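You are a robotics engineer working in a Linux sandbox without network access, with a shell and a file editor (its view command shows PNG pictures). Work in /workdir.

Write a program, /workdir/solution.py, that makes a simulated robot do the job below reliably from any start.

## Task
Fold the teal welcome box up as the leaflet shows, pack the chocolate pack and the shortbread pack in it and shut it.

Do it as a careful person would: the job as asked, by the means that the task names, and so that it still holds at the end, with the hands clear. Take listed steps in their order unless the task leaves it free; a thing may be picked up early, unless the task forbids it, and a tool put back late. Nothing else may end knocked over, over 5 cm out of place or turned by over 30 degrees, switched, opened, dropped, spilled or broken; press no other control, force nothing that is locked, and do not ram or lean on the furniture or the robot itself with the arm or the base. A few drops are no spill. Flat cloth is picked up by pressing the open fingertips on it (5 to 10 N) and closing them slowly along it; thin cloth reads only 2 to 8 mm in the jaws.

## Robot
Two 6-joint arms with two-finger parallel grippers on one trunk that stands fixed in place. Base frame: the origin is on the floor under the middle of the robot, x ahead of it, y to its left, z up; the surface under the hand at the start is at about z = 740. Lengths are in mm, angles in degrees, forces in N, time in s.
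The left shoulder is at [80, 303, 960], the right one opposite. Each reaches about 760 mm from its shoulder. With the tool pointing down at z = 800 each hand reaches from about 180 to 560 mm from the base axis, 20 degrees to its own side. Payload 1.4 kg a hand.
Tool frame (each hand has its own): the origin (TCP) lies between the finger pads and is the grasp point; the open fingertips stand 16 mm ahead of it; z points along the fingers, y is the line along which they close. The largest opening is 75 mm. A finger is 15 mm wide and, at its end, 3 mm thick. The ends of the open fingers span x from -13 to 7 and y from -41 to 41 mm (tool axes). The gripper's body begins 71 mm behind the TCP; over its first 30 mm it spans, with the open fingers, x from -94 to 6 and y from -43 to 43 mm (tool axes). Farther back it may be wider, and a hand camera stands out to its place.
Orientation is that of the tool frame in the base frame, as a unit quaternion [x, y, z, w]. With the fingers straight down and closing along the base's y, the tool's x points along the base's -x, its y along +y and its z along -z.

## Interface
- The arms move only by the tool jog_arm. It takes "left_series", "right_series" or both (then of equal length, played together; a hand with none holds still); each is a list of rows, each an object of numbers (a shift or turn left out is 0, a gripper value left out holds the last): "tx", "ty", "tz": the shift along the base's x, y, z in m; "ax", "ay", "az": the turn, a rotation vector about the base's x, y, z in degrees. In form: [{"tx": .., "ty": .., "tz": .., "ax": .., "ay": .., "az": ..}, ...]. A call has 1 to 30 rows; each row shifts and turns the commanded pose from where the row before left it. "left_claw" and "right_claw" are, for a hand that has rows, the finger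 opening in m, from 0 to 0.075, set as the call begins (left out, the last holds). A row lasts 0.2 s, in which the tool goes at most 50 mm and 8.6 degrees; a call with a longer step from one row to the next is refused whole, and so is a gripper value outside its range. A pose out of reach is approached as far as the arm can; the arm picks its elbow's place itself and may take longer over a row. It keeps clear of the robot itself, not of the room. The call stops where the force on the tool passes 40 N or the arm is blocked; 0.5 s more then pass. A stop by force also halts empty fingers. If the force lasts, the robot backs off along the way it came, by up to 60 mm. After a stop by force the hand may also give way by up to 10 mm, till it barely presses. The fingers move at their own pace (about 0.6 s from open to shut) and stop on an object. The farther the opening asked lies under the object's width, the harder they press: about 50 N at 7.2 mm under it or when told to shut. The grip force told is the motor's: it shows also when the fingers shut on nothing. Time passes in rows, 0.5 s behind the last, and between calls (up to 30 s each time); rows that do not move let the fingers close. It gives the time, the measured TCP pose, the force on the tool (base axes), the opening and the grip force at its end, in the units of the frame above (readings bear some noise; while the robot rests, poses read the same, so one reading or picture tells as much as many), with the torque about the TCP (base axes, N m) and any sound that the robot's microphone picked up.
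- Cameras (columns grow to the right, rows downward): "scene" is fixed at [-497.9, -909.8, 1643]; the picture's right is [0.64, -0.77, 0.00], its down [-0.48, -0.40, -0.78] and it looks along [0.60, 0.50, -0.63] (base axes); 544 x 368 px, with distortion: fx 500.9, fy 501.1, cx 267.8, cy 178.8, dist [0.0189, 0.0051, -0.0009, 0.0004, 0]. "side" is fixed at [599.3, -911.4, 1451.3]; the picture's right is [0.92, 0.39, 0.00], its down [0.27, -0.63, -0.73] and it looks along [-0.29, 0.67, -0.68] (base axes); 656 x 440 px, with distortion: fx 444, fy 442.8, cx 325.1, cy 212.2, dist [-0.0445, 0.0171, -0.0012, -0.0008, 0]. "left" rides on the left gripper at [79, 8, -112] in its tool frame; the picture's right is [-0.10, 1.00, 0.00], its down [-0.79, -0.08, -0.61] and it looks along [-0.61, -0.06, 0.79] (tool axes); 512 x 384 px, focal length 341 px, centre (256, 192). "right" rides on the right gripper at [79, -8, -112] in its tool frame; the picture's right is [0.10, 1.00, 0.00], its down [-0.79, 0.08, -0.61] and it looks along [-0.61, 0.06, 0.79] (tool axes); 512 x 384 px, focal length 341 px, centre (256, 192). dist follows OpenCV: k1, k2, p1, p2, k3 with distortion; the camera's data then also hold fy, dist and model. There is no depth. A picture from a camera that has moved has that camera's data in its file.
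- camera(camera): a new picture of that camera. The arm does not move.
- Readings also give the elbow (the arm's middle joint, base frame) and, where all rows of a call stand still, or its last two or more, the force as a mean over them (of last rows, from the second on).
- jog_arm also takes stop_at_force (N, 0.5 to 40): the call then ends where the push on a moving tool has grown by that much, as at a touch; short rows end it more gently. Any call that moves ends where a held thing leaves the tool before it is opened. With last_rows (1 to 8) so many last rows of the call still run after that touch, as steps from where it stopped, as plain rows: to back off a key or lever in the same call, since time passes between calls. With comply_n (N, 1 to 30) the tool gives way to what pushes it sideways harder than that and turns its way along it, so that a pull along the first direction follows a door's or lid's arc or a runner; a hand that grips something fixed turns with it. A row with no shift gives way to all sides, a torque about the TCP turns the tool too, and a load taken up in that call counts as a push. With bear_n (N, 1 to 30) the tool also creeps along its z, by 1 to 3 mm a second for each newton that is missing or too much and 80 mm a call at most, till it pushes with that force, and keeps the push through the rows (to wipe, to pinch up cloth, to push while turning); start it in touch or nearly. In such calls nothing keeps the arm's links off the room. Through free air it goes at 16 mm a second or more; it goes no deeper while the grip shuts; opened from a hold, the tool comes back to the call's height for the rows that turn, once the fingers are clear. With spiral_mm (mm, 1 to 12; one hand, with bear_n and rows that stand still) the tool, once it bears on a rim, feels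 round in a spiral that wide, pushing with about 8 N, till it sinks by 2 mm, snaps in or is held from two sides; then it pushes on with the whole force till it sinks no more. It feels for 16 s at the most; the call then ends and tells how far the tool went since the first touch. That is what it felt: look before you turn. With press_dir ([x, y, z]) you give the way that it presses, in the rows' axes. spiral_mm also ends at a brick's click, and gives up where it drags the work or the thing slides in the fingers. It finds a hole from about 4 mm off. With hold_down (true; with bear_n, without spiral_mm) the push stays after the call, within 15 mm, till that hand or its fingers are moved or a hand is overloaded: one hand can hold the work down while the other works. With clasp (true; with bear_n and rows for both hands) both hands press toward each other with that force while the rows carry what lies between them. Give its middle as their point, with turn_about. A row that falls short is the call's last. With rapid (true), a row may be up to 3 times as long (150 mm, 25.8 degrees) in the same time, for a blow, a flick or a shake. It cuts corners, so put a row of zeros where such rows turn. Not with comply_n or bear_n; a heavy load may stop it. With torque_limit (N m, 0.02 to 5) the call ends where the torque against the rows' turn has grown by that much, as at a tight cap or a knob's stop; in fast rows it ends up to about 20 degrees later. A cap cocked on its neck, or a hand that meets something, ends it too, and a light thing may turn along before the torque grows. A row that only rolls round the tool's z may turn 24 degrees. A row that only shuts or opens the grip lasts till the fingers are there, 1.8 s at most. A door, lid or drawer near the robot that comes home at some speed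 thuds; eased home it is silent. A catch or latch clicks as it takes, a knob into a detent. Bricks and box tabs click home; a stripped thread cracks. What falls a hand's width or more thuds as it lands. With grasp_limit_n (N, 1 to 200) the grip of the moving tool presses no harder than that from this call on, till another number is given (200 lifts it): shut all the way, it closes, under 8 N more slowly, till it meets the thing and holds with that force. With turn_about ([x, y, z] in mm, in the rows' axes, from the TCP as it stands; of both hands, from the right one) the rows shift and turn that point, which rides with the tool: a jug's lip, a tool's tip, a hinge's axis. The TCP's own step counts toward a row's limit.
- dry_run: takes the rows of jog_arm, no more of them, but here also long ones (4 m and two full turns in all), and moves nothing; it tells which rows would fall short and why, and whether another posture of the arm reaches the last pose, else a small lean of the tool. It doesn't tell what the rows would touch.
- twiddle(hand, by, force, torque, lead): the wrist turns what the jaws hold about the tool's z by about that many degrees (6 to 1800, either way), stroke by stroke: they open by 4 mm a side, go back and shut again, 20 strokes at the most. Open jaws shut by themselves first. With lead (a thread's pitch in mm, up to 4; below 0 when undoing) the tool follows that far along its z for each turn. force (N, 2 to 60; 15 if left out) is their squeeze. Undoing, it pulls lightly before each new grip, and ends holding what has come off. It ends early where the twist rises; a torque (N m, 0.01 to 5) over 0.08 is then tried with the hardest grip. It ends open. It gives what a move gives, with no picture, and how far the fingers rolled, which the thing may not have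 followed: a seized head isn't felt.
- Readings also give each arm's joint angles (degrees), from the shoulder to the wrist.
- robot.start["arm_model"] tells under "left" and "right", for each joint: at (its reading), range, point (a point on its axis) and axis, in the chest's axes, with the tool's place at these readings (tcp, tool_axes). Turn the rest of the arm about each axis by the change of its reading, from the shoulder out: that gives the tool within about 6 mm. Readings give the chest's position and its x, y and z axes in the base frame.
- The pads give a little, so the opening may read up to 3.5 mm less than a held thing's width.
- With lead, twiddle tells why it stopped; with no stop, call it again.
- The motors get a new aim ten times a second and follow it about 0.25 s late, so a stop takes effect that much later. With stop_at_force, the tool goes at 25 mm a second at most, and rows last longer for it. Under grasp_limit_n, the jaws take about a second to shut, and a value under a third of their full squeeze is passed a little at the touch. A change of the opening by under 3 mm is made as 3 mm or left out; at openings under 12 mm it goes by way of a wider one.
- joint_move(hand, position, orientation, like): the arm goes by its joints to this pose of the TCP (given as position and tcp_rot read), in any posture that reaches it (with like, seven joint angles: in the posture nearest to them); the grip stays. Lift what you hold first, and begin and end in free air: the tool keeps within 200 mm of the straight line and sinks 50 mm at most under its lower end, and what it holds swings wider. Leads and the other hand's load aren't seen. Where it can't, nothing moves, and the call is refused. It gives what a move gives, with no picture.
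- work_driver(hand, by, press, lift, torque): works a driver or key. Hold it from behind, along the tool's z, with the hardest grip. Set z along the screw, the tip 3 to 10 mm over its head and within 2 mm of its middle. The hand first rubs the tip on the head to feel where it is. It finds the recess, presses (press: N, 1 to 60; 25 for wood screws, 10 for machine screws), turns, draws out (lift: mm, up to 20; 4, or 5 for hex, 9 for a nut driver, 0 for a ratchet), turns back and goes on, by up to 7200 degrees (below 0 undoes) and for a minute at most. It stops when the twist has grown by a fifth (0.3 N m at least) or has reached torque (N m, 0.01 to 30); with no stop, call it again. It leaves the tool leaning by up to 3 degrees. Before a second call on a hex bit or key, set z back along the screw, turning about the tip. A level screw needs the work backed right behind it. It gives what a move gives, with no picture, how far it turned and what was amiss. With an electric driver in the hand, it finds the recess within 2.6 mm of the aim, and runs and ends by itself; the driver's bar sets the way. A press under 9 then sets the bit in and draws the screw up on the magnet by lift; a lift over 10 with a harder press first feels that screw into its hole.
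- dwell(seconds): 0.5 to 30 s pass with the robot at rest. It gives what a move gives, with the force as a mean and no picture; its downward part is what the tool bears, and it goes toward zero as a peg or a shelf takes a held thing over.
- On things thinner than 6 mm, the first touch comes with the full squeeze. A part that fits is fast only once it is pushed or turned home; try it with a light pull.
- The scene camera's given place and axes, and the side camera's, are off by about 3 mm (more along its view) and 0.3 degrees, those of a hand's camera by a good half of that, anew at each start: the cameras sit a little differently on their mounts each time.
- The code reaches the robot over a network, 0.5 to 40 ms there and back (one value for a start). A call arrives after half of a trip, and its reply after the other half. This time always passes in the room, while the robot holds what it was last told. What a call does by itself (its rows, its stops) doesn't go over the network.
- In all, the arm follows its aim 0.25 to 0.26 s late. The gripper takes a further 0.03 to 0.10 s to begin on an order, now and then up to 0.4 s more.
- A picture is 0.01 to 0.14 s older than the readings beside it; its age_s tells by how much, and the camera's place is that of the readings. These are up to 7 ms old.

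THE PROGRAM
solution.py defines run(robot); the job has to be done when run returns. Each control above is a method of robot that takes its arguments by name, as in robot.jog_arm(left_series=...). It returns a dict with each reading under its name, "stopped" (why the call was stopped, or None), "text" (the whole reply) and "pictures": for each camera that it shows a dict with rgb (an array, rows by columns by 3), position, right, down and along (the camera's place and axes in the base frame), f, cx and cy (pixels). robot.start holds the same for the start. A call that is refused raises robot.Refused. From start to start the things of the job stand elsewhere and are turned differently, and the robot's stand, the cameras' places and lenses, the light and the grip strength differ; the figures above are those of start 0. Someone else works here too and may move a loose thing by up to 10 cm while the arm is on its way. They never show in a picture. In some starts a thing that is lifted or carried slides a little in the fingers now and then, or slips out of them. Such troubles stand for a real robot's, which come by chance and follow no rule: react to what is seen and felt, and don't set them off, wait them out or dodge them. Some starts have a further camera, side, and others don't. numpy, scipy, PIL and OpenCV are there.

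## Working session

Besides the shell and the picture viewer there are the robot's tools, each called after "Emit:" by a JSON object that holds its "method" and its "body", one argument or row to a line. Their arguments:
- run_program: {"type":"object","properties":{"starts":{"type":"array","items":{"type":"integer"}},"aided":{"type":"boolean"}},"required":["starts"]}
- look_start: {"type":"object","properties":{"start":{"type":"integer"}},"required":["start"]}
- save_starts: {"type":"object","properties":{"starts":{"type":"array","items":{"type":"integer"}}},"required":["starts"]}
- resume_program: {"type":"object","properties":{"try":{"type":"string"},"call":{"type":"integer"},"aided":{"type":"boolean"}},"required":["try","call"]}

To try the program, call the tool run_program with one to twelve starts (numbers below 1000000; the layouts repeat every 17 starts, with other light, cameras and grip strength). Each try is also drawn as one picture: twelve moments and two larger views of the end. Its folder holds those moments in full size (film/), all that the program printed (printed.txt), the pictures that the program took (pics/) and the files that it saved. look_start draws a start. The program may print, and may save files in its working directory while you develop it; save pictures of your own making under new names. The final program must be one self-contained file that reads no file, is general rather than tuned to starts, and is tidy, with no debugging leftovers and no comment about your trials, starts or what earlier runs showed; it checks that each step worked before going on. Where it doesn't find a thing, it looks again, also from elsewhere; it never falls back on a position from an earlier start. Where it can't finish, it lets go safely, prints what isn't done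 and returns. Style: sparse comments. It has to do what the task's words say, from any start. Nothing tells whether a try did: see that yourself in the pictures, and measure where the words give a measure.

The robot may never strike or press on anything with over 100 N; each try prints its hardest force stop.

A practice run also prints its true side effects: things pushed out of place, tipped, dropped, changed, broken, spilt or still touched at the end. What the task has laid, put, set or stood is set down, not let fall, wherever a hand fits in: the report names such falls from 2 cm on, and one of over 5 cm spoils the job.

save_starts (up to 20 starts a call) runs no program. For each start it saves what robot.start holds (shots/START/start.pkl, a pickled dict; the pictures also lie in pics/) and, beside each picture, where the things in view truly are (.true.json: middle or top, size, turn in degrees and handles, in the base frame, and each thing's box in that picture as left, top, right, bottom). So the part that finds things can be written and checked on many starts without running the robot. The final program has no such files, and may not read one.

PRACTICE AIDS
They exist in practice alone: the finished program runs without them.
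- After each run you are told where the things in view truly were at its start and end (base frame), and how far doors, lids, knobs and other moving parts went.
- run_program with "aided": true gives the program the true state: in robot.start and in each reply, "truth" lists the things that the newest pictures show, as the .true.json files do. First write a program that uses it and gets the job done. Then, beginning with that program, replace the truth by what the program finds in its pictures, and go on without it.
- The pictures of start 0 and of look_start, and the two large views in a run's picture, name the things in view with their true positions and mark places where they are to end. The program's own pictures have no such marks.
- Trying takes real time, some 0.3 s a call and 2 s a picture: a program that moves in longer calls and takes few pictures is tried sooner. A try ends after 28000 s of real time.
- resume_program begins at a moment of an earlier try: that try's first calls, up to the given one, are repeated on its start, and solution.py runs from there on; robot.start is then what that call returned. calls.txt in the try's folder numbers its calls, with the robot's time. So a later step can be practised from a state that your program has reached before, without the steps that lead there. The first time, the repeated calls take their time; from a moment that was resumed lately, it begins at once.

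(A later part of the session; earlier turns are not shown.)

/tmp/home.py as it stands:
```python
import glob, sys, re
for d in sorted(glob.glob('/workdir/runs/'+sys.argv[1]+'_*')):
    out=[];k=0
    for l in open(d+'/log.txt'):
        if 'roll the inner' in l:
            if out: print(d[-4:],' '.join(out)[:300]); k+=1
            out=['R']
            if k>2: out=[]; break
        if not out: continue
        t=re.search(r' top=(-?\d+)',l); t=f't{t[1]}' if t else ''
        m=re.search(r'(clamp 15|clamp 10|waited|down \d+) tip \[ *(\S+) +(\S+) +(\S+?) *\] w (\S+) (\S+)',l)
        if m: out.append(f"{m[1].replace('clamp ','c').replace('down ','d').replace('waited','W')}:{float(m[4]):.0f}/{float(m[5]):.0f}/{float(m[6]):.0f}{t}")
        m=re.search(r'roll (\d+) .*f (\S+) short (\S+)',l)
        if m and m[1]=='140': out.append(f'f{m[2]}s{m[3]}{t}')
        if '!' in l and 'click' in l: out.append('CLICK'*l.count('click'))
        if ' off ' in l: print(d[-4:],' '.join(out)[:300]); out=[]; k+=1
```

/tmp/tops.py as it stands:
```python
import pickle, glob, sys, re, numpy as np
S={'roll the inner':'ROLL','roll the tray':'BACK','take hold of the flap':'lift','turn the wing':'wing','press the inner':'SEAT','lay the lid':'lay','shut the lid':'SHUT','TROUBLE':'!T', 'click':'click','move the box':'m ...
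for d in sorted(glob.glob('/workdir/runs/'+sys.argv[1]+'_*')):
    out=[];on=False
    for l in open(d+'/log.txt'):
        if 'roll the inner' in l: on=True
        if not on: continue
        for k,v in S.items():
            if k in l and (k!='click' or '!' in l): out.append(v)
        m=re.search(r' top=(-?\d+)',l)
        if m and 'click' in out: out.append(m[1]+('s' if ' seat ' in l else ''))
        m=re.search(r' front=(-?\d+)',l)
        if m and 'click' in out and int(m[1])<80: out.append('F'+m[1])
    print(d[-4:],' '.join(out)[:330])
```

```bash
cd /workdir/dev; cat packs.py; cat harness.py xb.py x21.py; cat G; cat X
```

```text
from shut import *

# ---------------------------------------------------------------- the packs


class Carry:
    """A pack taken across its width and set down at a goal."""

    def __init__(self, pack, goal, hand, flip, lean, shift, laps):
        self.hand, self.pack, self.goal, self.options = hand, pack, goal, (hand, flip, lean, shift, laps)
        along = heading(pack.yaw / RAD)
        self.R = frame(-UP + np.tan(lean * RAD) * along, flip * np.cross(UP, along))
        self.p = pack.centre - np.sign(lean) * shift * along - self.R @ [-3, 0, 8]
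        self.p[2] = pack.centre[2] - pack.size[2] / 2 + 4 - self.R[2] @ lowest_corner(self.R, [0])
        self.turn, self.width = (goal.yaw - pack.yaw) % np.pi - laps * np.pi, pack.size[1]
        self.opening = 75 if pack.centre[2] - pack.size[2] / 2 < TABLE + 1 else self.width + 12
        self.cost = abs(lean) / 60 + abs(self.turn) / 20 + shift / 40

    def load(self, t, height=0.0):
        return self.pack.moved(*(t * (self.goal.centre - self.pack.centre) + height * UP), t * self.turn)

    def pose(self, t, height=0.0):
        R = rz(t * self.turn)
        return self.load(t, height).centre + R @ (self.p - self.pack.centre), R @ self.R

    def outline(self):
        return [(*self.pose(0, height), self.opening, 0 * UP) for height in (0, 60)] + [
            (*self.pose(t, height), self.width + 8, 0 * UP) for t, height in ((0.33, 70), (0.67, 70), (1, 70), (1, 0))]


class Rake(Hold):
    """Shut fingertips set behind a pack's long side, which take it along."""

    def __init__(self, cell, pack, way, shift, turn, lean, spin):
        top = pack.centre[2] + pack.size[2] / 2
        side = np.r_[(pack.centre - unit(way) * pack.size[1] / 2 + shift * heading(pack.yaw / RAD))[:2], top - 12]
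        super().__init__(cell, 0, 'left', np.linspace(side, side + way, 9), turn, lean, spin)
        fingers = hand_cloud(0) @ self.R.T + self.p
        self.path -= unit(way) * (((fingers[fingers[:, 2] < top + 3] - side) @ unit(way)).max() + 5)
        self.p, self.way, self.cost = self.path[0], way, abs(shift) / 100 + lean / 100


class Packer(Closer):
    def sight_pack(self, name, views):
        """Take the best sight of a pack in these views as its place, and tell how good it is."""
        pack, share = max((find_pack(view, name) for view in views if view), key=lambda found: found[1], default=(None, 0))
        if share > 0.3:
            if np.abs(self.in_box(pack.centre)[:2]).max() < 85:
                pack, share = max((find_pack(view, name, TABLE + 2 * HALF) for view in views if view), key=lambda found: found[1])
            self.packs[name] = pack or self.packs.get(name)
        self.note('sight', name and None, name, round(share, 2), self.robot.pack_error(name, pack))
        return share

    def spot_pack(self, name):
        """Look at a pack from close by; where it is not at its place, look round for it."""
        for tries in range(7):
            if name in self.packs and self.sight_pack(name, [self.peer('left', self.packs[name].centre, 210 + 20 * tries)]) > 0.86 - 0.05 * tries:
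                return self.packs[name]
            if tries or name not in self.packs:
                at = ((380, 200), (520, 100), (330, -30), (420, 380), (480, -120), (250, 150), (620, 200))[tries]
                self.sight_pack(name, [self.peer('left', at, 360, OVERVIEW), self.belief.view('scene', self.picture('scene'))])
        raise Trouble(f'the {name} pack is not to be seen')

    def carry(self, name, goal):
        """Move a pack to a goal; one that no hand can take is first raked nearer."""
        pack = self.packs.pop(name)
        moves = self.choose([Carry(pack, goal, hand, flip, lean, shift, laps) for hand in SIGN for flip in (1, -1)
                             for lean in range(-40, 41, 10) for shift in (0, 28) for laps in (0, 1)], ()) if pack.size[2] < 30 else []
        self.packs[name] = pack
        if not moves:
            return self.rake(name)
        move = moves[0]
        hand, arm = move.hand, self.arms[move.hand]
        self.note('carry', None, name, move.options, round(move.fit, 2))
        self.park(OTHER[hand])
        self.travel(hand, *move.pose(0, 60), move.opening)
        self.go(hand, *move.pose(0, 26), 12)
        self.settle(hand, *move.pose(0, 26), 2.5, 3)
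        self.go(hand, *move.pose(0), 8)
        self.grip(hand, move.width + 4, 1)
        self.grip(hand, move.width - 3.5)
        self.note('took', hand, arm.grip)
        if arm.grip < 5 or abs(arm.width - move.width + 1.5) > 4:
            self.grip(hand, move.opening)
            raise Trouble(f'the {name} pack was missed')
        p, R = arm.pose()
        move.p = move.p + np.outer(*[heading(pack.yaw / RAD)] * 2) @ (p - move.p) + UP * (p - move.p)[2]
        try:
            if not self.ferry(name, move, 0, 1):
                self.ferry(name, move, 1, 0)
        except Trouble:
            with suppress(Trouble):
                p, R = arm.pose()
                if arm.grip > 5 and arm.width > 40 and p[2] > move.p[2] + 8:
                    self.go(hand, np.r_[p[:2], move.p[2]], R, 5, stop_at_force=12)
            raise
        self.grip(hand, move.width + 8, 2)
        p, R = arm.pose()
        self.go(hand, p + 75 * UP, R, 12)

    def ferry(self, name, move, start, end):
        """Take the held pack low over what lies on its way and set it down; tell whether it came right down."""
        hand = move.hand
        del self.packs[name]
        things = self.space(hand, ()).things.data
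        steps = np.linspace(start, end, int(max(np.linalg.norm(move.goal.centre - move.pack.centre) / 18, abs(move.turn) / RAD / 6)) + 2)
        under = [(np.abs((things - load.centre) @ rz(load.yaw))[:, :2] < load.size[:2] / 2 + 30).all(1) & (things[:, 2] < TABLE + 60)
                 for load in map(move.load, steps)]
        heights = [things[near, 2].max(initial=TABLE) - TABLE + 17 for near in under]
        self.packs[name] = move.load(start)
        self.go(hand, *move.pose(start, heights[0]), 10, force=UP)
        for part in np.array_split(np.arange(len(steps)), len(steps) // 5 + 1):
            self.packs[name] = move.load(steps[part[len(part) // 2]])
            self.follow({hand: [move.pose(steps[k], max(heights[max(k - 1, 0):k + 2])) for k in part]}, force={hand: UP}, rest=0)
        self.packs[name] = move.load(end)
        for height in (heights[-1], 8):
            self.go(hand, *move.pose(end, height), 10, force=UP)
            self.settle(hand, *move.pose(end, height), 2.5, 3)
        self.go(hand, *move.pose(end, -2), 5, force=-UP)
        self.note('carried', hand, self.arms[hand].grip, self.arms[hand].pose()[0][2] - move.pose(end)[0][2])
        return self.arms[hand].pose()[0][2] < move.pose(end, 12)[0][2]

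    def rake(self, name):
        """Rake a pack toward the left hand's reach; one that stands on its edge falls flat by that."""
        pack = self.packs.pop(name)
        aside = heading(pack.yaw / RAD + 90)
        aside *= np.sign(aside @ ([350, 250, TABLE] - pack.centre))
        ways = [far * aside for far in (70, 45, 25) if self.has_room(pack.moved(*(far * aside), 0), 6)][:1]
        rakes = self.choose([Rake(self, pack, way, shift, turn, lean, spin) for way in ways for shift in (-40, -20, 0, 20, 40)
                             for turn in (-30, 0, 30) for lean in (0, 20, 35, 42, 48) for spin in (90, 180, 270)], ())
        self.packs[name] = pack
        if not rakes:
            raise Trouble(f'the {name} pack is out of reach')
        self.note('pull', None, name, rakes[0].way, rakes[0].options, round(rakes[0].fit, 2), rakes[0].cost)
        self.park('right')
        self.slide(rakes[:1])
        self.packs[name] = pack.moved(*(0.7 * rakes[0].way), 0)

    def has_room(self, pack, gap):
        """Whether a pack would lie on the table and clear of all else."""
        corners = pack.corners()
        others = cKDTree(np.vstack([self.fixtures, box_cloud(self.belief.place, self.belief.angles)] +
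                                   [surface(other.corners(), 6) for other in self.packs.values() if other.size[0] != pack.size[0]]))
        return corners[:, 0].min() > self.rim[0] + 8 and corners[:, 1].max() < self.rim[1] - 8 and others.query(surface(corners, 12))[0].min() > gap

    def clear_table(self):
        """Put the packs aside, out of the way of the folding."""
        for _ in range(8):
            names = [name for name, pack in self.packs.items() if pack.corners()[:, 1].min() < 235]
            if not names:
                return
            name = max(names, key=lambda name: self.packs[name].centre[1])
            self.spot_pack(name)
            size = PACKS[name]
            goals = [Pack(size, [x, y, TABLE + size[2] / 2], 0) for y in (330, 305, 280, 268, 400) for x in (350, 490, 400, 440, 300)]
            goals = [goal for goal in goals if self.has_room(goal, 24)]
            if not goals:
                raise Trouble(f'there is no room for the {name} pack')
            self.carry(name, goals[0])
            self.spot_pack(name)
        raise Trouble('the packs stay in the way')

    def stowed(self, name):
        corners = self.in_box(self.packs[name].corners())
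        return self.packs[name].size[2] < 30 and np.abs(corners[:, 0]).max() < 80 and -63 < corners[:, 1].min() and corners[:, 1].max() < 72

    def stow(self, name):
        """Lay a pack in the tray, in that half which the other leaves free."""
        others = [self.in_box(pack.centre) for other, pack in self.packs.items() if other != name and other not in self.loose()]
        self.locate('left')
        pack = self.spot_pack(name)
        if not self.stowed(name):
            x = -37 * (np.sign(others[0][0]) if others else 1 if name in self.loose() else -np.sign(self.in_box(pack.centre)[0]))
            self.carry(name, Pack(PACKS[name], self.spot(x, 4, 2 * HALF + PACKS[name][2] / 2), self.belief.place[2] + np.pi / 2))
            self.spot_pack(name)


OVERVIEW = (-0.55, 0, 0.83)


import pickle as _pk, copy as _cp, os as _os
np.set_printoptions(precision=1, suppress=True, linewidth=200)
_LOG = open('log.txt', 'w'); MOCK = bool(_os.environ.get('MOCK'))
def log(*a):
    print(*a, file=_LOG, flush=True)
class Spy:
    def __init__(self, robot, n=0):
        self._r, self.n, self.start, self.Refused = robot, n, robot.start, robot.Refused
        self.truth, self.trace, self.job, self.t, self.loud, self.said = {}, [], None, 0, 0, {}
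        self.note(robot.start)
    def note(self, r):
        for t in r.get('truth') or []:
            self.truth[t['name'].replace('teal welcome ', '')] = t
    def __getattr__(self, name):
        f = getattr(self._r, name)
        def call(**k):
            r = f(**k); self.n += 1; self.note(r); self.t = r.get('time', self.t)
            extra = [l for l in r['text'].split('\n') if l and not l.startswith(('stops so far', 'time', 'left_', 'right_', 'chest', 'right joints', 'left joints', 'taken', 'stops so far'))]
            if extra:
                self.loud = getattr(self, 'loud', 0) + 1 if 'out of reach' in extra[0] else 0
                if self.loud < 4: log('   !', self.n, name, ' | '.join(extra).replace('out of reach, approached as far as the arm can', 'short')[:260])
            self.trace.append((self.n, name, k, {a: b for a, b in r.items() if a != 'pictures'}, {h: (a.cmd, a.push.copy(), a.synced) for h, a in self.job.arms.items()} if self.job else None))
            return r
        return call
    SHORT = {'right side': 'side+', 'left side': 'side-', 'right front ear': 'front ear+', 'left front ear': 'front ear-', 'right back ear': 'back ear+', 'left back ear': 'back ear-', 'front wall': 'front', 'wall top': 'top', 'inner wall': 'inner', 'back wall': 'back', 'lid': 'lid', 'lid flap': 'flap', 'right lid wing': 'wing+', 'left lid wing': 'wing-'}
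    def angles(self):
        return {s: self.truth['box ' + n]['now'] for n, s in self.SHORT.items() if 'box ' + n in self.truth}
    def pack_error(self, name, pack):
        t = self.truth.get(name + ' pack')
        if not t or not pack: return '-'
        return f"err {(pack.centre - t['centre']).round(0)} {(pack.yaw / RAD - t['yaw'] + 90) % 180 - 90:.0f} true {t['centre']} y{t['yaw']:.0f} t{t['tilt']}"
    def tell(self):
        b = self.truth.get('box')
        if not b: return ''
        return f"T {b['centre'][0]:.0f},{b['centre'][1]:.0f} y{b['yaw']:.0f} " + (f"z{b['centre'][2]:.0f} t{b['tilt']} " if b['tilt'] or b['centre'][2] > 743 else '') + self.news()
    def news(self):
        out = {k: v for k, v in self.angles().items() if abs(v - self.said.get(k, 0)) > 1.6}; self.said.update(out)
        return ' '.join(f"{k.replace('ront ','').replace('ack ','')}={v:.0f}" for k, v in out.items())
def save(job, tag, say=True):
    d = {'arms': {h: dict(a.__dict__) for h, a in job.arms.items()}, 'x': job.belief.x, 'P': job.belief.P, 'n': job.robot.n, 'truth': job.robot.truth,
         'job': {k: v for k, v in job.__dict__.items() if k not in ('arms', 'belief', 'robot', 'packs')}, 'packs': {n: dict(p.__dict__) for n, p in job.packs.items()}}
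    _pk.dump(d, open(f'ck_{tag}.pkl', 'wb'))
    if say: log('== checkpoint', tag, 'call', job.robot.n, 't', job.robot.t)
def load(cls, robot, path):
    d = _pk.load(open(path, 'rb')); job = cls.__new__(cls); job.__dict__.update(d['job'])
    job.robot = Spy(robot, d['n']); job.robot.truth = {**d['truth'], **job.robot.truth}; job.robot.job = job; job.arms = {}
    for h, a in d['arms'].items():
        job.arms[h] = Arm.__new__(Arm); job.arms[h].__dict__.update({k: v for k, v in a.items() if not hasattr(Arm, k)})
    job.packs = {}
    for n, p in d.get('packs', {}).items(): job.packs[n] = Pack.__new__(Pack); job.packs[n].__dict__.update(p)
    job.holder = None; job.squeezes = getattr(job, 'squeezes', 0); job.rim = getattr(job, 'rim', np.array([150, 500.])); job.belief = Belief(job.arms, job.packs); job.belief.x, job.belief.P = d['x'], d['P']; job.belief.calibrate()
    if MOCK: robot.adopt(job)
    return job
def finish(job):
    _pk.dump(job.robot.trace, open('trace.pkl', 'wb'))

_look = Cell.look
def _logged_look(self, name, *sweep):
    if MOCK: return True
    pic = self.picture(name)
    _pk.dump((name, pic, {h: dict(a.__dict__) for h, a in self.arms.items()}, self.belief.x.copy(), self.belief.P.copy(), dict(self.robot.truth)), open(f'v{self.robot.n:03d}.pkl', 'wb'))
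    v, share = self.belief.update(name, pic, *sweep)
    log('look', self.robot.n, name, round(share, 2), self.belief.place[:2], round(self.belief.place[2] / RAD, 1), 'err', ' '.join(f"{k.replace('ront ','').replace('ack ','')}{self.belief.angle(k) - v:+.0f}" for k, v in self.robot.angles().items() if abs(self.belief.angle(k) - v) > 2.5), '|', self.robot.tell())
    return share > SURE
Cell.look = _logged_look
def snap(self, name):
    if MOCK: return
    pic = self.picture(name)
    _pk.dump((name, pic, {h: dict(a.__dict__) for h, a in self.arms.items()}, self.belief.x.copy(), self.belief.P.copy(), dict(self.robot.truth)), open(f'v{self.robot.n:03d}.pkl', 'wb'))
Cell.snap = snap
def _note(self, tag, P=None, *more):
    s = ''
    if hasattr(P, 'foot'):
        A = self.arms[P.hand]; t = P.tips(A) - P.origin
        s = f"in {t[0] @ P.out:.1f} {t[0][2]:.1f} out {t[1] @ P.out:.1f} {t[1][2]:.1f} w {A.width} g {A.grip} F {A.force[2]:.0f}"
    elif isinstance(P, str):
        A = self.arms[P]; p, R = A.pose(); s = f'tip {self.in_box(p + 16 * R[:, 2])} w {A.width}'
    log(self.robot.n, tag, s, *more, self.robot.tell())
Cell.note = _note
def tell_angles(J, guess={}):
    for n, a in (guess if MOCK else J.robot.angles()).items(): J.belief.expect(n, a, 1.5)
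_check = Cell.check
def _told_check(J, hand, name, spread=10.0):
    if MOCK: J.survey(hand); return J.belief.angle(name)
    n = J.robot.n; _check(J, hand, name, spread)
    log('   seen', name, round(J.belief.angle(name)), 'true', round(J.robot.angles().get(name, -99)), 'in', J.robot.n - n)
    return J.belief.angle(name)
Cell.check = _told_check
def begin(robot):
    robot = Spy(robot); J = Job(robot); robot.job = J
    return J
def resume(robot, path):
    J = load(Job, robot, '/workdir/runs/' + path)
    for a in J.arms.values():
        if not MOCK and a.hand + '_position' in robot.start: a.read(robot.start)
    return J
def guarded(J, f):
    import traceback, time
    t = time.process_time()
    try: f()
    except Trouble as e: log('END', e)
    except Exception: log(traceback.format_exc())
    finally: log('cpu', round(time.process_time() - t), 'calls', J.robot.n, 'time', J.robot.t); finish(J)
def run(robot):
    J = begin(robot)
    def f():
        J.explore(); save(J, 'cal'); J.finish()
    guarded(J, f)
#!/bin/bash
# usage: G folder width [grep -v pattern]
sed 's/ T \([0-9]*,-*[0-9]*\) y/ \1 y/; s/; the commanded.*//; s/np.float64//g; s/\(\.[0-9]\)[0-9]\{4,\}/\1/g; s/  */ /g; s/(the readings are from after the stop)//' /workdir/runs/$1/log.txt | grep -vE "${3:-^look| nip|checkpoint}" | cut -c1-${2:-150}
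#!/bin/bash
# usage: X checkpoint 'python statements using J'
cd /workdir/dev
cat > xx.py <<F
def run(robot):
    J = resume(robot, '$1')
    def f():
        $2
    guarded(J, f)
F
./build.sh harness.py xb.py xx.py
```

```bash
cd /workdir; cp -r dev dev_bak10 2>/dev/null; mv dev_bak10 /tmp/dev_bak10; cat /tmp/pf.py; python3 /tmp/pf.py 091 side+ side- top | cut -c1-200 | head -70; cat /tmp/ed.py
```

```text
import pickle, glob, sys, re, numpy as np
for d in sorted(glob.glob('/workdir/runs/'+sys.argv[1]+'_*')):
    tr = {t[0]:t for t in pickle.load(open(d+'/trace.pkl','rb'))}
    cur=None; out=[]
    for l in open(d+'/log.txt'):
        m=re.match(r"(\d+) bend the (\S+) +\('(\w+)', (-?1), (-?\d+), (-?\d+), (\d+), (\d+)",l)
        if m:
            if out: print(d[-4:],cur,' '.join(out))
            cur=(m[2],m[3][0],m[4],m[5],m[7]); h=m[3]; out=[]
        m=re.match(r"(\d+) +roll (\d+) in",l)
        if m and cur and cur[0] in sys.argv[2:]:
            n=int(m[1]); F=np.array(tr[n][3][h+'_wrist_force'])
            if not out: F0=np.array(tr[n-1][3][h+'_wrist_force']); out.append(f'{np.linalg.norm(F0):.0f}>')
            a=re.search(r'(?:side.|inner)=(\d+)',l)
            out.append(f"{np.linalg.norm(F):.0f}"+(f'({a[1]})' if a else ''))
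        if 'TROUBLE' in l and out: out.append('T')
        m=re.match(r" +seen (\S+) (-?\d+) true (-?\d+)",l)
        if m and out: out.append('='+m[3]); print(d[-4:],*cur,' '.join(out)); out=[]
1701 side- l -1 25 48 22> 19(0) =0
1701 side- l -1 25 48 17> 19(2) =2
1701 side- l -1 25 48 16> 19(22) =4
1701 side- l -1 25 48 18> 20(22) 20(26) 19(30) 19(34) =19
1701 side- l -1 25 48 18> 19(37) 20(41) 20(46) 21(50) 20(54) 20(58) 19(62) 21(67) 21(72) =40
1701 side+ l 1 -25 40 26> 22(21) 22(26) =7
1701 side+ l 1 -25 40 24> 22(28) 23(27) 23(31) =8
1701 side+ l 1 -35 40 25> 23(27) 24(31) 24(36) 25(37) =14
1701 side+ l 1 -35 40 25> 22(32) 23(36) 22(40) 24(44) 23(48) 23(52) 23(57) =30
1701 top l -1 25 48 24> 23(11) 23(13) 24(15) 23(18) 24(24) 23(29) 24(34) 24(38) 24(43) =3
1706 side- r 1 -25 48 18> 20(21) T =4
1706 side- r 1 -25 48 19> 19(26) 19(28) 18(32) =10
1706 side- r 1 -12 48 22> 22(32) 22(36) 20(38) 19(41) 18(45) 17(49) T =25
1706 side+ r -1 35 40 27> 24(22) 25(27) 25(31) 24(36) =13
1706 side+ r -1 35 40 26> 24(34) 24(39) 24(43) T =17
1706 side+ r -1 35 40 26> 24(38) 24(42) 24(46) 24(50) 24(54) 25(57) 25(61) =33
1706 top l -1 25 48 26> 23(11) 23(14) 23 22(17) =2
1706 top l -1 25 48 25> 22(13) 22(15) 23 23(18) 23 24(26) 23(30) 23(36) 25(40) =6
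1707 side- r 1 -25 48 18> 19(20) 18(24) 19(28) 15(6) =7
1707 side- r 1 -12 48 20> 23(29) 21(34) =11
1707 side- r 1 -25 48 19> 19(32) =12
1707 side- r 1 -12 48 22> 23(33) 21(35) 21(38) 19(42) 17(46) 16(50) 15(54) 16(58) 16(61) =33
1707 side+ r -1 35 40 27> 25(21) 24(26) 23(31) 24(33) =11
1707 side+ r -1 35 40 25> 23(31) 25(36) 25(37) 23(41) 24(45) 24(49) 25(53) =28
1707 top l -1 25 48 27> 24(11) 24(14) 23 =2
1707 top l -1 25 48 27> 24(10) 24(13) 24(15) 25 25(19) 24(25) 24(31) 25(36) 25(40) =5
1708 side- r 1 -25 48 23> 23(21) 20(26) =7
1708 side- r 1 -25 48 23> 22(27) 21(33) 20(32) 19(36) 19(38) T =16
1708 side- r 1 -25 48 24> 22(37) 21(41) 20(45) 19(49) 19(53) T =28
1709 side- r 1 -25 48 17> 20(3) =3
1709 side- r 1 -25 48 19> 21(24) 21(27) 18(8) =8
1709 side- r 1 -25 48 21> 21(28) 19(32) 19(31) 19(35) 18(39) 17(43) 16(48) 16(51) 15(56) =28
1709 side+ r -1 35 40 25> 24(20) 25(24) 25(29) 25(33) 23(37) 25(40) 25(44) =20
1709 side+ r -1 35 40 28> 25(42) 23(46) 25(50) 25(54) 24(58) 26(62) 26(67) =37
1709 top l -1 25 48 29> 28(10) 26(13) 26(15) 26 26(20) 26(26) 26(31) 26(36) 27(46) =4
1710 side- r 1 -12 48 20> 22(22) 22(28) =7
1710 side- r 1 -12 48 22> 21(28) 21(32) =10
1710 side- r 1 -12 48 21> 23(30) 21(34) 20(34) 18(37) 18(41) T =20
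1710 side- r 1 -12 48 21> 22(43) 20(48) 21(50) 19(53) 18(56) 18(61) 15(66) 15(70) 17(74) =42
1710 side+ r -1 25 40 27> 24(22) 24(27) 24(32) =10
1710 side+ r -1 25 40 27> 24(30) 23(34) 24(38) 24(42) 24(45) 25(49) 24(53) =28
1710 top l -1 25 48 25> 22(11) 22(14) 22 =3
1710 top l -1 25 48 24> 22(10) 22(13) 23 =3
1710 top l -1 25 48 24> 22(11) 23(13) 23 23(17) 23(24) 24(30) =3
1710 top l -1 25 48 25> 22(27) 23(30) 24(34) 23(36) 24(40) 23(48) 25(53) 24(60) 24(65) =4
1711 side- r 1 -12 48 20> 21(20) =4
1711 side- r 1 -12 48 19> 21(24) 21(28) 21(28) 19(32) =8
1711 side- r 1 -12 48 19> 21(28) 20(30) 18(34) 18(38) 17(42) 18(46) 16(51) 17(54) 17(58) =31
1711 side+ r -1 25 40 26> 23(22) 22(27) 21(7) =7
1711 side+ r -1 25 40 26> 24(27) 23(32) 23(36) 24(32) 23(36) 24(40) 24(44) =20
1711 side+ r -1 25 40 26> 23(42) 24(45) 23(48) 24(52) 24(56) 24(60) 25(65) =36
1711 top l -1 25 48 26> 23(11) 23(14) =1
1711 top l -1 25 48 27> 23(11) 23(13) =1
1711 top l -1 25 48 25> 22(11) 24(14) 24 24 23(19) 25(25) 25(30) 24(35) 25(40) =5
1712 side- r 1 -25 48 22> 19(19) 18(23) 18(28) 18(32) =8
1712 side- r 1 -25 48 19> 21(29) 20(30) 19(34) T =14
1712 side- r 1 -25 48 18> 20(36) 20(41) =17
1712 side- r 1 -12 48 20> 22(40) 22(45) 20(44) 18(46) 17(50) T =27
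1712 side+ r -1 35 40 27> 25(21) 25(26) 26(30) 24(32) 26(34) 24(38) 26(42) =19
1712 side+ r -1 35 40 27> 25(41) 26(43) 25(47) 24(51) 25(55) 27(59) 26(63) =35
1712 top l -1 25 48 27> 24(10) 25(13) 23(15) 23 24 =4
1712 top l -1 25 48 27> 23(10) 25(13) 24(14) 24 25(19) 25(26) =5
1712 top l -1 25 48 26> 24(23) 24(26) 24(28) 23(31) 24(34) 26(43) 26(48) 26(52) 26(61) =6
1713 side- r 1 -25 48 18> 19(3) =3
1713 side- r 1 -25 48 20> 19(21) 19(25) 18(30) 19(33) 18(37) 20(42) 16(46) 15(50) 16(54) T =29
1713 side+ r -1 35 40 28> 25(18) 25(23) 26(28) 26(8) =8
1713 side+ r -1 35 40 27> 24(25) 25(29) 24(34) 26(38) 26(41) 27(45) 26(49) =23
1713 top l -1 25 48 27> 24(11) 22(13) 23(15) =2
1713 top l -1 25 48 26> 24(10) 23(12) 23(15) 23 24(17) 25(19) 23(26) 25(31) 25(35) =6
1713 top l -1 25 48 27> 24(32) 24(37) 23(41) 23(45) 24(48) 25(56) 25(61) 26(65) 26(69) =7
import os
os.chdir('/workdir/dev')
def sub(f, a, b, n=1):
    s = open(f).read(); assert a in s, (f, a); open(f, 'w').write(s.replace(a, b) if n == 0 else s.replace(a, b, n))
def cut(f, a, b, new=''):
    s = open(f).read(); i = s.index(a); j = s.index(b, i) if b else len(s); open(f, 'w').write(s[:i] + new + s[j:])
```

```bash
cd /workdir; python3 /tmp/home.py 091 | cut -c1-260 | head -30; python3 /tmp/tops.py 091 | cut -c1-260 | head -20; cat dev/mock.py
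```

```text
1701 R f12.2s3t17 c15:25/15/2t48 c10:24/8/31t57 W:24/10/6t55 d7:16/10/3t58 d14:17/10/3 d20:13/10/3t63 d24:12/10/3t74 CLICKCLICK d27:11/10/3t81 d30:10/10/2
1701 R f18.0s6t32 c15:40/27/60 c10:40/25/60 W:39/8/60t50 d7:14/10/4t60 d14:13/10/4t62 d20:10/10/4t74 CLICKCLICK d24:9/10/4t80 d27:9/10/4 d30:6/10/4
1701 R f4.8s2 c15:16/15/1t60 c10:13/10/1t63 W:13/10/2t65 d7:12/10/2t69 d14:10/10/2t80 CLICKCLICK d20:10/10/1 d24:9/10/2 d27:8/10/2t81 d30:7/10/2t83
1706 R f13.2s-4t26 c15:24/16/10t41 c10:25/8/59t56 W:25/8/59 d7:23/8/60t58 d14:22/8/60 d20:21/8/60 d24:20/8/60t59 d27:20/8/60 d30:17/8/60 d30:18/9/33 CLICKCLICK d30:10/10/1t84
1706 R f11.5s-3t33 c15:17/15/2t64 c10:15/9/4t68 W:15/9/4 d7:14/9/5 d14:12/9/6t71 CLICKCLICK d20:10/10/6t80 d24:10/10/6 d27:10/10/6 d30:8/10/6
1707 R f16.1s-1t22 c15:26/16/14t39 c10:25/11/16t49 W:24/8/55t58 d7:25/8/55 d14:23/8/56 d20:22/8/55 d24:22/8/55t59 d27:21/8/55 d30:19/8/55 d30:20/9/24 d30:14/10/0t69 d15:16/14/0 CLICKCLICK d30:10/10/3t87
1709 R f12.0s-31t48 c15:17/15/6t47 c10:18/10/9t55 W:18/10/5t58 d7:17/10/4 d14:16/9/4t62 d20:15/10/4t70 CLICKCLICK d24:14/10/4t79 d27:14/10/4 d30:13/10/4
1709 R f2.1s-16t30
1709 R f18.0s5t10
1710 R f9.0s-23t44 c15:19/15/2t45 c10:18/11/9t53 W:18/8/58t57 d7:18/8/58 d14:15/8/58 d20:14/8/58t59 d24:13/8/58 d27:12/8/58 d30:10/8/58 d30:11/8/31 CLICKCLICK d30:9/11/1t87
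1711 R f10.4s-13t36 c15:18/16/6t46 c10:16/11/8t54 W:16/10/3t57 d7:14/10/4 d14:14/10/3t59 d20:12/10/4t69 d24:11/10/4 d27:11/10/3 d30:10/10/3 d30:9/9/25t72 CLICKCLICK d30:8/10/3t89
1712 R f9.0s-28t53 c15:18/14/6t48 c10:18/11/6t54 W:18/11/5 d7:16/8/54t58 d14:17/8/54 d20:14/8/54 d24:14/8/54 d27:13/8/55 d30:10/8/54t60 d30:11/8/23 d30:10/10/4t69 d15:14/14/0 d30:10/10/3
1712 R f18.0s8
1712 R f18.0s9 c15:46/29/54t-2 c10:46/28/54 W:46/24/50t-4 d7:45/22/43t-2 d14:44/20/49t1 d20:42/18/39t6 d24:39/15/29t14 d27:19/9/54t77 d30:23/9/54 d30:16/9/28 CLICKCLICK d30:8/10/0t90
1713 R f9.7s-2t25 c15:22/15/5t46 c10:17/9/15t56 W:18/10/11 d7:15/10/4 d14:16/10/4t59 d20:12/10/4t71 CLICKCLICK d24:10/10/2t80 d27:9/10/2t82 d30:6/10/3t89
1714 R f11.3s0t22 c15:20/16/10t44 c10:20/8/40t57 W:20/8/39 d7:16/10/4t62 d14:15/10/4t64 d20:14/10/3t69 d24:13/10/3 d27:12/10/3 d30:9/10/3 d30:9/9/33 CLICKCLICK d30:7/10/4t89
1716 R f15.2s-2t21 c15:25/16/17t39 c10:24/11/10t51 W:23/8/50t58 d7:26/8/50 d14:22/8/50 d20:21/8/50 d24:21/8/50t59 d27:20/8/50 d30:18/8/50 d30:18/9/26 CLICKCLICK d30:11/10/0t88
1701 ROLL click 81 m BACK 76 74 lift 45 F74 F53 m wing 47 F26 !T 45 F38 m ROLL 39 F73 37 34 32 18 10 6 50 60 62 74 click 80 m !T m wing 75 m wing 45 F76 F74 !T F53 m 43 ROLL 40 F77 36 40 47 50 56 60 63 65 69 80 click 81 83 82 lay 78 m !T m m lift 74 SEAT 78s 8
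1706 ROLL click 84 m BACK 82 80 77 lift 74 m wing 44 F54 SEAT 54s F58 !T 45 F51 m ROLL 39 F77 36 30 33 40 43 47 58 64 68 71 click 80 m wing 76 lay 73 m m lift 44 F53 SEAT 36s F7 30s 43 F17 m m SHUT 49 F4 F0 !T 47 F13 m !T m m !T m m !T !T
1707 ROLL click 87 m BACK 83 80 lift 77 m wing 74 SEAT 80s 89s m wing 84 lay 81 m m lift 77 SEAT 84s 89s m SHUT
1708 
1709 ROLL click 79 m BACK 77 75 lift 72 m wing 46 SEAT 62s F55 !T 57 44 F53 m ROLL 39 F74 -1 4 28 30 19 2 11 F44 F46 m !T m ROLL F77 -17 -11 -1 F79 6 F76 10 F72 F69 7 F54 ROLL 11 15 13 11 7 F54 ROLL -19 -16 1 F77 4 6 8 F73 5 F54 ROLL -17 -15 -2 4 F77 6 9 F74 5
1710 ROLL click 87 m BACK 83 80 lift 76 m wing 73 SEAT 79s 89s m wing 87 84 lay 80 m m lift 76 SEAT 80s 89s m SHUT
1711 ROLL click 89 m BACK 85 83 lift 80 m wing 77 SEAT 83s 89s m wing 84 lay 80 m m lift 77 SEAT 83s 89s m SHUT
1712 ROLL ROLL ROLL click 90 88 m BACK 84 81 lift 78 m wing 75 SEAT 86s 89s m wing 87 83 lay 80 m m lift 77 SEAT 83s 89s m 87 SHUT
1713 ROLL click 80 82 89 m 88 BACK 85 83 lift 80 m wing 78 SEAT 84s 90s m wing 88 86 lay 83 m m lift 81 SEAT 85s 89s lay 87 85 lift 82 SEAT 85s 89s m SHUT 87
1714 ROLL click 89 87 m BACK 84 81 lift 78 m wing 76 SEAT 85s 89s m wing 87 84 lay 81 m m lift 78 SEAT 84s 89s m SHUT
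1715 
1716 ROLL click 88 m 86 BACK 84 82 lift 78 m wing 76 SEAT 80s 89s m wing 84 lay 81 m m lift 78 SEAT 82s 89s m SHUT 87
import os, sys, runpy, time, pickle, json, glob, numpy as np
S = int(sys.argv[1]) if len(sys.argv) > 1 else None
D = f'/tmp/mock{"" if S is None else S}'
os.environ['MOCK'] = '1'; os.makedirs(D, exist_ok=True); os.chdir(D)
from scipy.spatial.transform import Rotation as Rot
G = runpy.run_path('/workdir/solution.py'); G = G['run'].__globals__
class Mock:
    class Refused(Exception): pass
    def __init__(s): s.start = {} if S is None else pickle.load(open(f'/workdir/shots/{S}/start.pkl', 'rb')); s.t = 0; s.n = 0
    def adopt(s, job): s.job = job; s.w = {h: a.width for h, a in job.arms.items()}
    def reply(s):
        r = {'stopped': None, 'text': '', 'time': s.t}; s.n += 1
        for h, a in s.job.arms.items():
            p, R = G['fk'](h, a.aim)
            r.update({h + '_position': p, h + '_tcp_rot': Rot.from_matrix(R).as_quat(), h + '_width': s.w[h], h + '_wrist_force': [0, 0, 20], h + '_grip_force': 9})
        return r
    def jog_arm(s, **k):
        for h in s.w:
            if h + '_claw' in k: assert 0 <= k[h + '_claw'] <= .075 and h + '_series' in k; s.w[h] = 9 if k[h + '_claw'] == .003 else max(k[h + '_claw'] * 1000, 2)
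            s.t += .2 * len(k.get(h + '_series', []))
        return s.reply()
    def joint_move(s, **k): return s.reply()
    def dwell(s, seconds): s.t += seconds; return s.reply()
m = Mock(); t = time.time()
Job = G['Job']
def explore(J):
    m.adopt(J)
    T = {t['name']: t for f in glob.glob(f'/workdir/shots/{S}/pics/*.true.json') for t in json.load(open(f))['things']}
    b = T['teal welcome box']; J.belief.place[:] = [*b['centre'][:2], b['yaw'] * G['RAD']]
    J.fixtures = G['surface'](G['leaflet_corners'](pickle.load(open('/workdir/dev/leaflets.pkl', 'rb'))[S]), 12)
    J.rim = np.array([270 if S in (1, 2, 4, 5, 8, 11, 12, 16) else 160, 352.])
    J.belief.P *= 0.01
    for n, size in G['PACKS'].items(): t = T[n + ' pack']; J.packs[n] = G['Pack'](size, t['centre'], t['yaw'] * G['RAD'])
    J.park('left'); J.park('right')
Job.explore = explore
Job.spot_pack = lambda J, name: J.packs[name]
Job.survey = lambda J, *a, **k: True
seat = Job.press_home
def seat2(J, *a): seat(J, *a); J.heard += 'click click'
Job.press_home = seat2
Job.review = lambda J, hand, names, shapes: J.belief.assume(G['shaped'](J.belief.state, dict(zip(names, shapes[-1]))))
pry = Job.pry
def pry2(J, name, rest): pry(J, name, rest); J.belief.expect(name, 26, 1)
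Job.pry = pry2
try: G['run'](m)
finally: print(S, 'mock calls', m.n, 'sim', round(m.t), 'real', round(time.time() - t))
```

```bash
cd /workdir; for d in runs/091_*; do echo "== $d"; grep -A1 -E "left the tool" $d/log.txt | grep -vE "left the tool|^--" | sed 's/^[0-9]* *//' | cut -c1-14 | sort | uniq -c | tr '\n' ';' ; echo; done; for s in 1706 1709 1707; do grep -B1 -A3 -E "press the inner wall down" runs/091_*$s/log.txt | grep -vE "^==|^look" | cut -c1-170 | head -8; done
```

```text
== runs/091_start1701
      1 clamp 10 tip [;      2 clamp 15 tip [;      1 clamp 21 tip [;      1 clamp 27 tip [;      1 clamp 33 tip [;      1 down 14 tip [ ;      1 held in -0.2 4;      1 held in -15.6 ;      1 off tip [ 58.7;
== runs/091_start1706
      1 clamp 10 tip [;      2 clamp 21 tip [;      1 clamp 27 tip [;      1 off tip [ 59. ;
== runs/091_start1707
      1 clamp 21 tip [;      1 clamp 27 tip [;      1 down 7 tip [ 5;
== runs/091_start1708

== runs/091_start1709
      1 clamp 10 tip [;      1 clamp 40 tip [;      1 roll 128  [ 53;
== runs/091_start1710
      1 clamp 15 tip [;      1 down 7 tip [ 5;      1 held in 0.1 2.;
== runs/091_start1711
      1 clamp 15 tip [;      1 off tip [ 57. ;
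== runs/091_start1712
      1 down 14 tip [ ;      1 down 30 tip [ ;      1 held in 2.0 4.;      1 look 76 left 0;
== runs/091_start1713
      1 clamp 10 tip [;      1 clamp 15 tip [;      1 clamp 27 tip [;      1 down 14 tip [ ;
== runs/091_start1714
      1 clamp 10 tip [;      1 clamp 15 tip [;      1 clamp 21 tip [;      1 off tip [ 48.7;
== runs/091_start1715
      1 cpu 121 calls ;      1 held in 1.1 2.;      1 look 510 right;      1 look 535 right;      1 look 661 left ;
== runs/091_start1716
      1 clamp 21 tip [;      1 down 7 tip [ 6;      1 look 227 right;
654 press the inner wall down  (30, 55) None 0.51 T 420,10 y-170 
659 seat tip [ 64.6 -75.2  43.3] w 33.9 [ 8.6  3.6 31.7] T 419,10 y-169 z743 t1 side+=90 side-=90 fear+=90 fear-=88 bear+=86 bear-=86 front=58 top=54
   ! 660 jog_arm stopped in row 4 (left hand): the arm was blocked (hand on something outside); the commanded pose is now the measured one
660 TROUBLE  stopped in row 4 (left hand): the arm was blocked (hand on something outside) T 407,7 y-167 z744 t2 fear+=88
--
887 press the inner wall down  (30, 55) None 0.32 T 405,5 y-180 
892 seat tip [ 71.5 -86.1  12.8] w 34.2 [ 4.   2.1 20.4] T 398,-19 y-178 z752 t7 side+=87 side-=85 fear+=56 fear-=73 front=7 top=36 inner=82
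894 seat tip [ 74.7 -86.8   9.3] w 34.6 [ 4.8  4.5 28.6] T 398,-20 y-178 z750 t6 fear-=71 top=30 inner=88
716 press the inner wall down  (30, 55) None 0.06 T 415,31 y-173 z752 t7 
721 seat tip [ 83.1 -66.1  52.2] w 33.9 [ 8.7  2.4 29.6] T 392,13 y-167 z743 t1 side+=90 side-=90 fear+=96 fear-=90 bear-=86 front=55 top=62 inner=58
   ! 722 jog_arm stopped in row 5 (left hand): the arm was blocked (hand on something outside); the commanded pose is now the measured one
722 TROUBLE  stopped in row 5 (left hand): the arm was blocked (hand on something outside) T 391,12 y-167 fear+=92 fear-=87 top=57 inner=64
682 press the inner wall down  (30, 55) None 0.28 T 416,21 y-173 
687 seat tip [ 63.1 -76.7  11.3] w 33.5 [-2.2  3.  20.8] T 416,21 y-173 top=80 inner=99
689 seat tip [ 67.1 -77.8   5.5] w 33.2 [-3.   5.4 30.5] T 416,21 y-173 top=89 inner=91
692 off tip [ 60.4 -75.1 128.7] w 45.6 T 416,21 y-173 
--
844 press the inner wall down  (30, 55) None 0.19 T 399,9 y-180 
849 seat tip [ 63.6 -77.6  11.3] w 33.5 [ 1.4  1.8 20.7] T 399,9 y-180 top=84 inner=97 back=37
851 seat tip [ 66.9 -78.5   6.8] w 33.5 [ 0.6  4.4 29. ] T 399,9 y-180 top=89 inner=91
```

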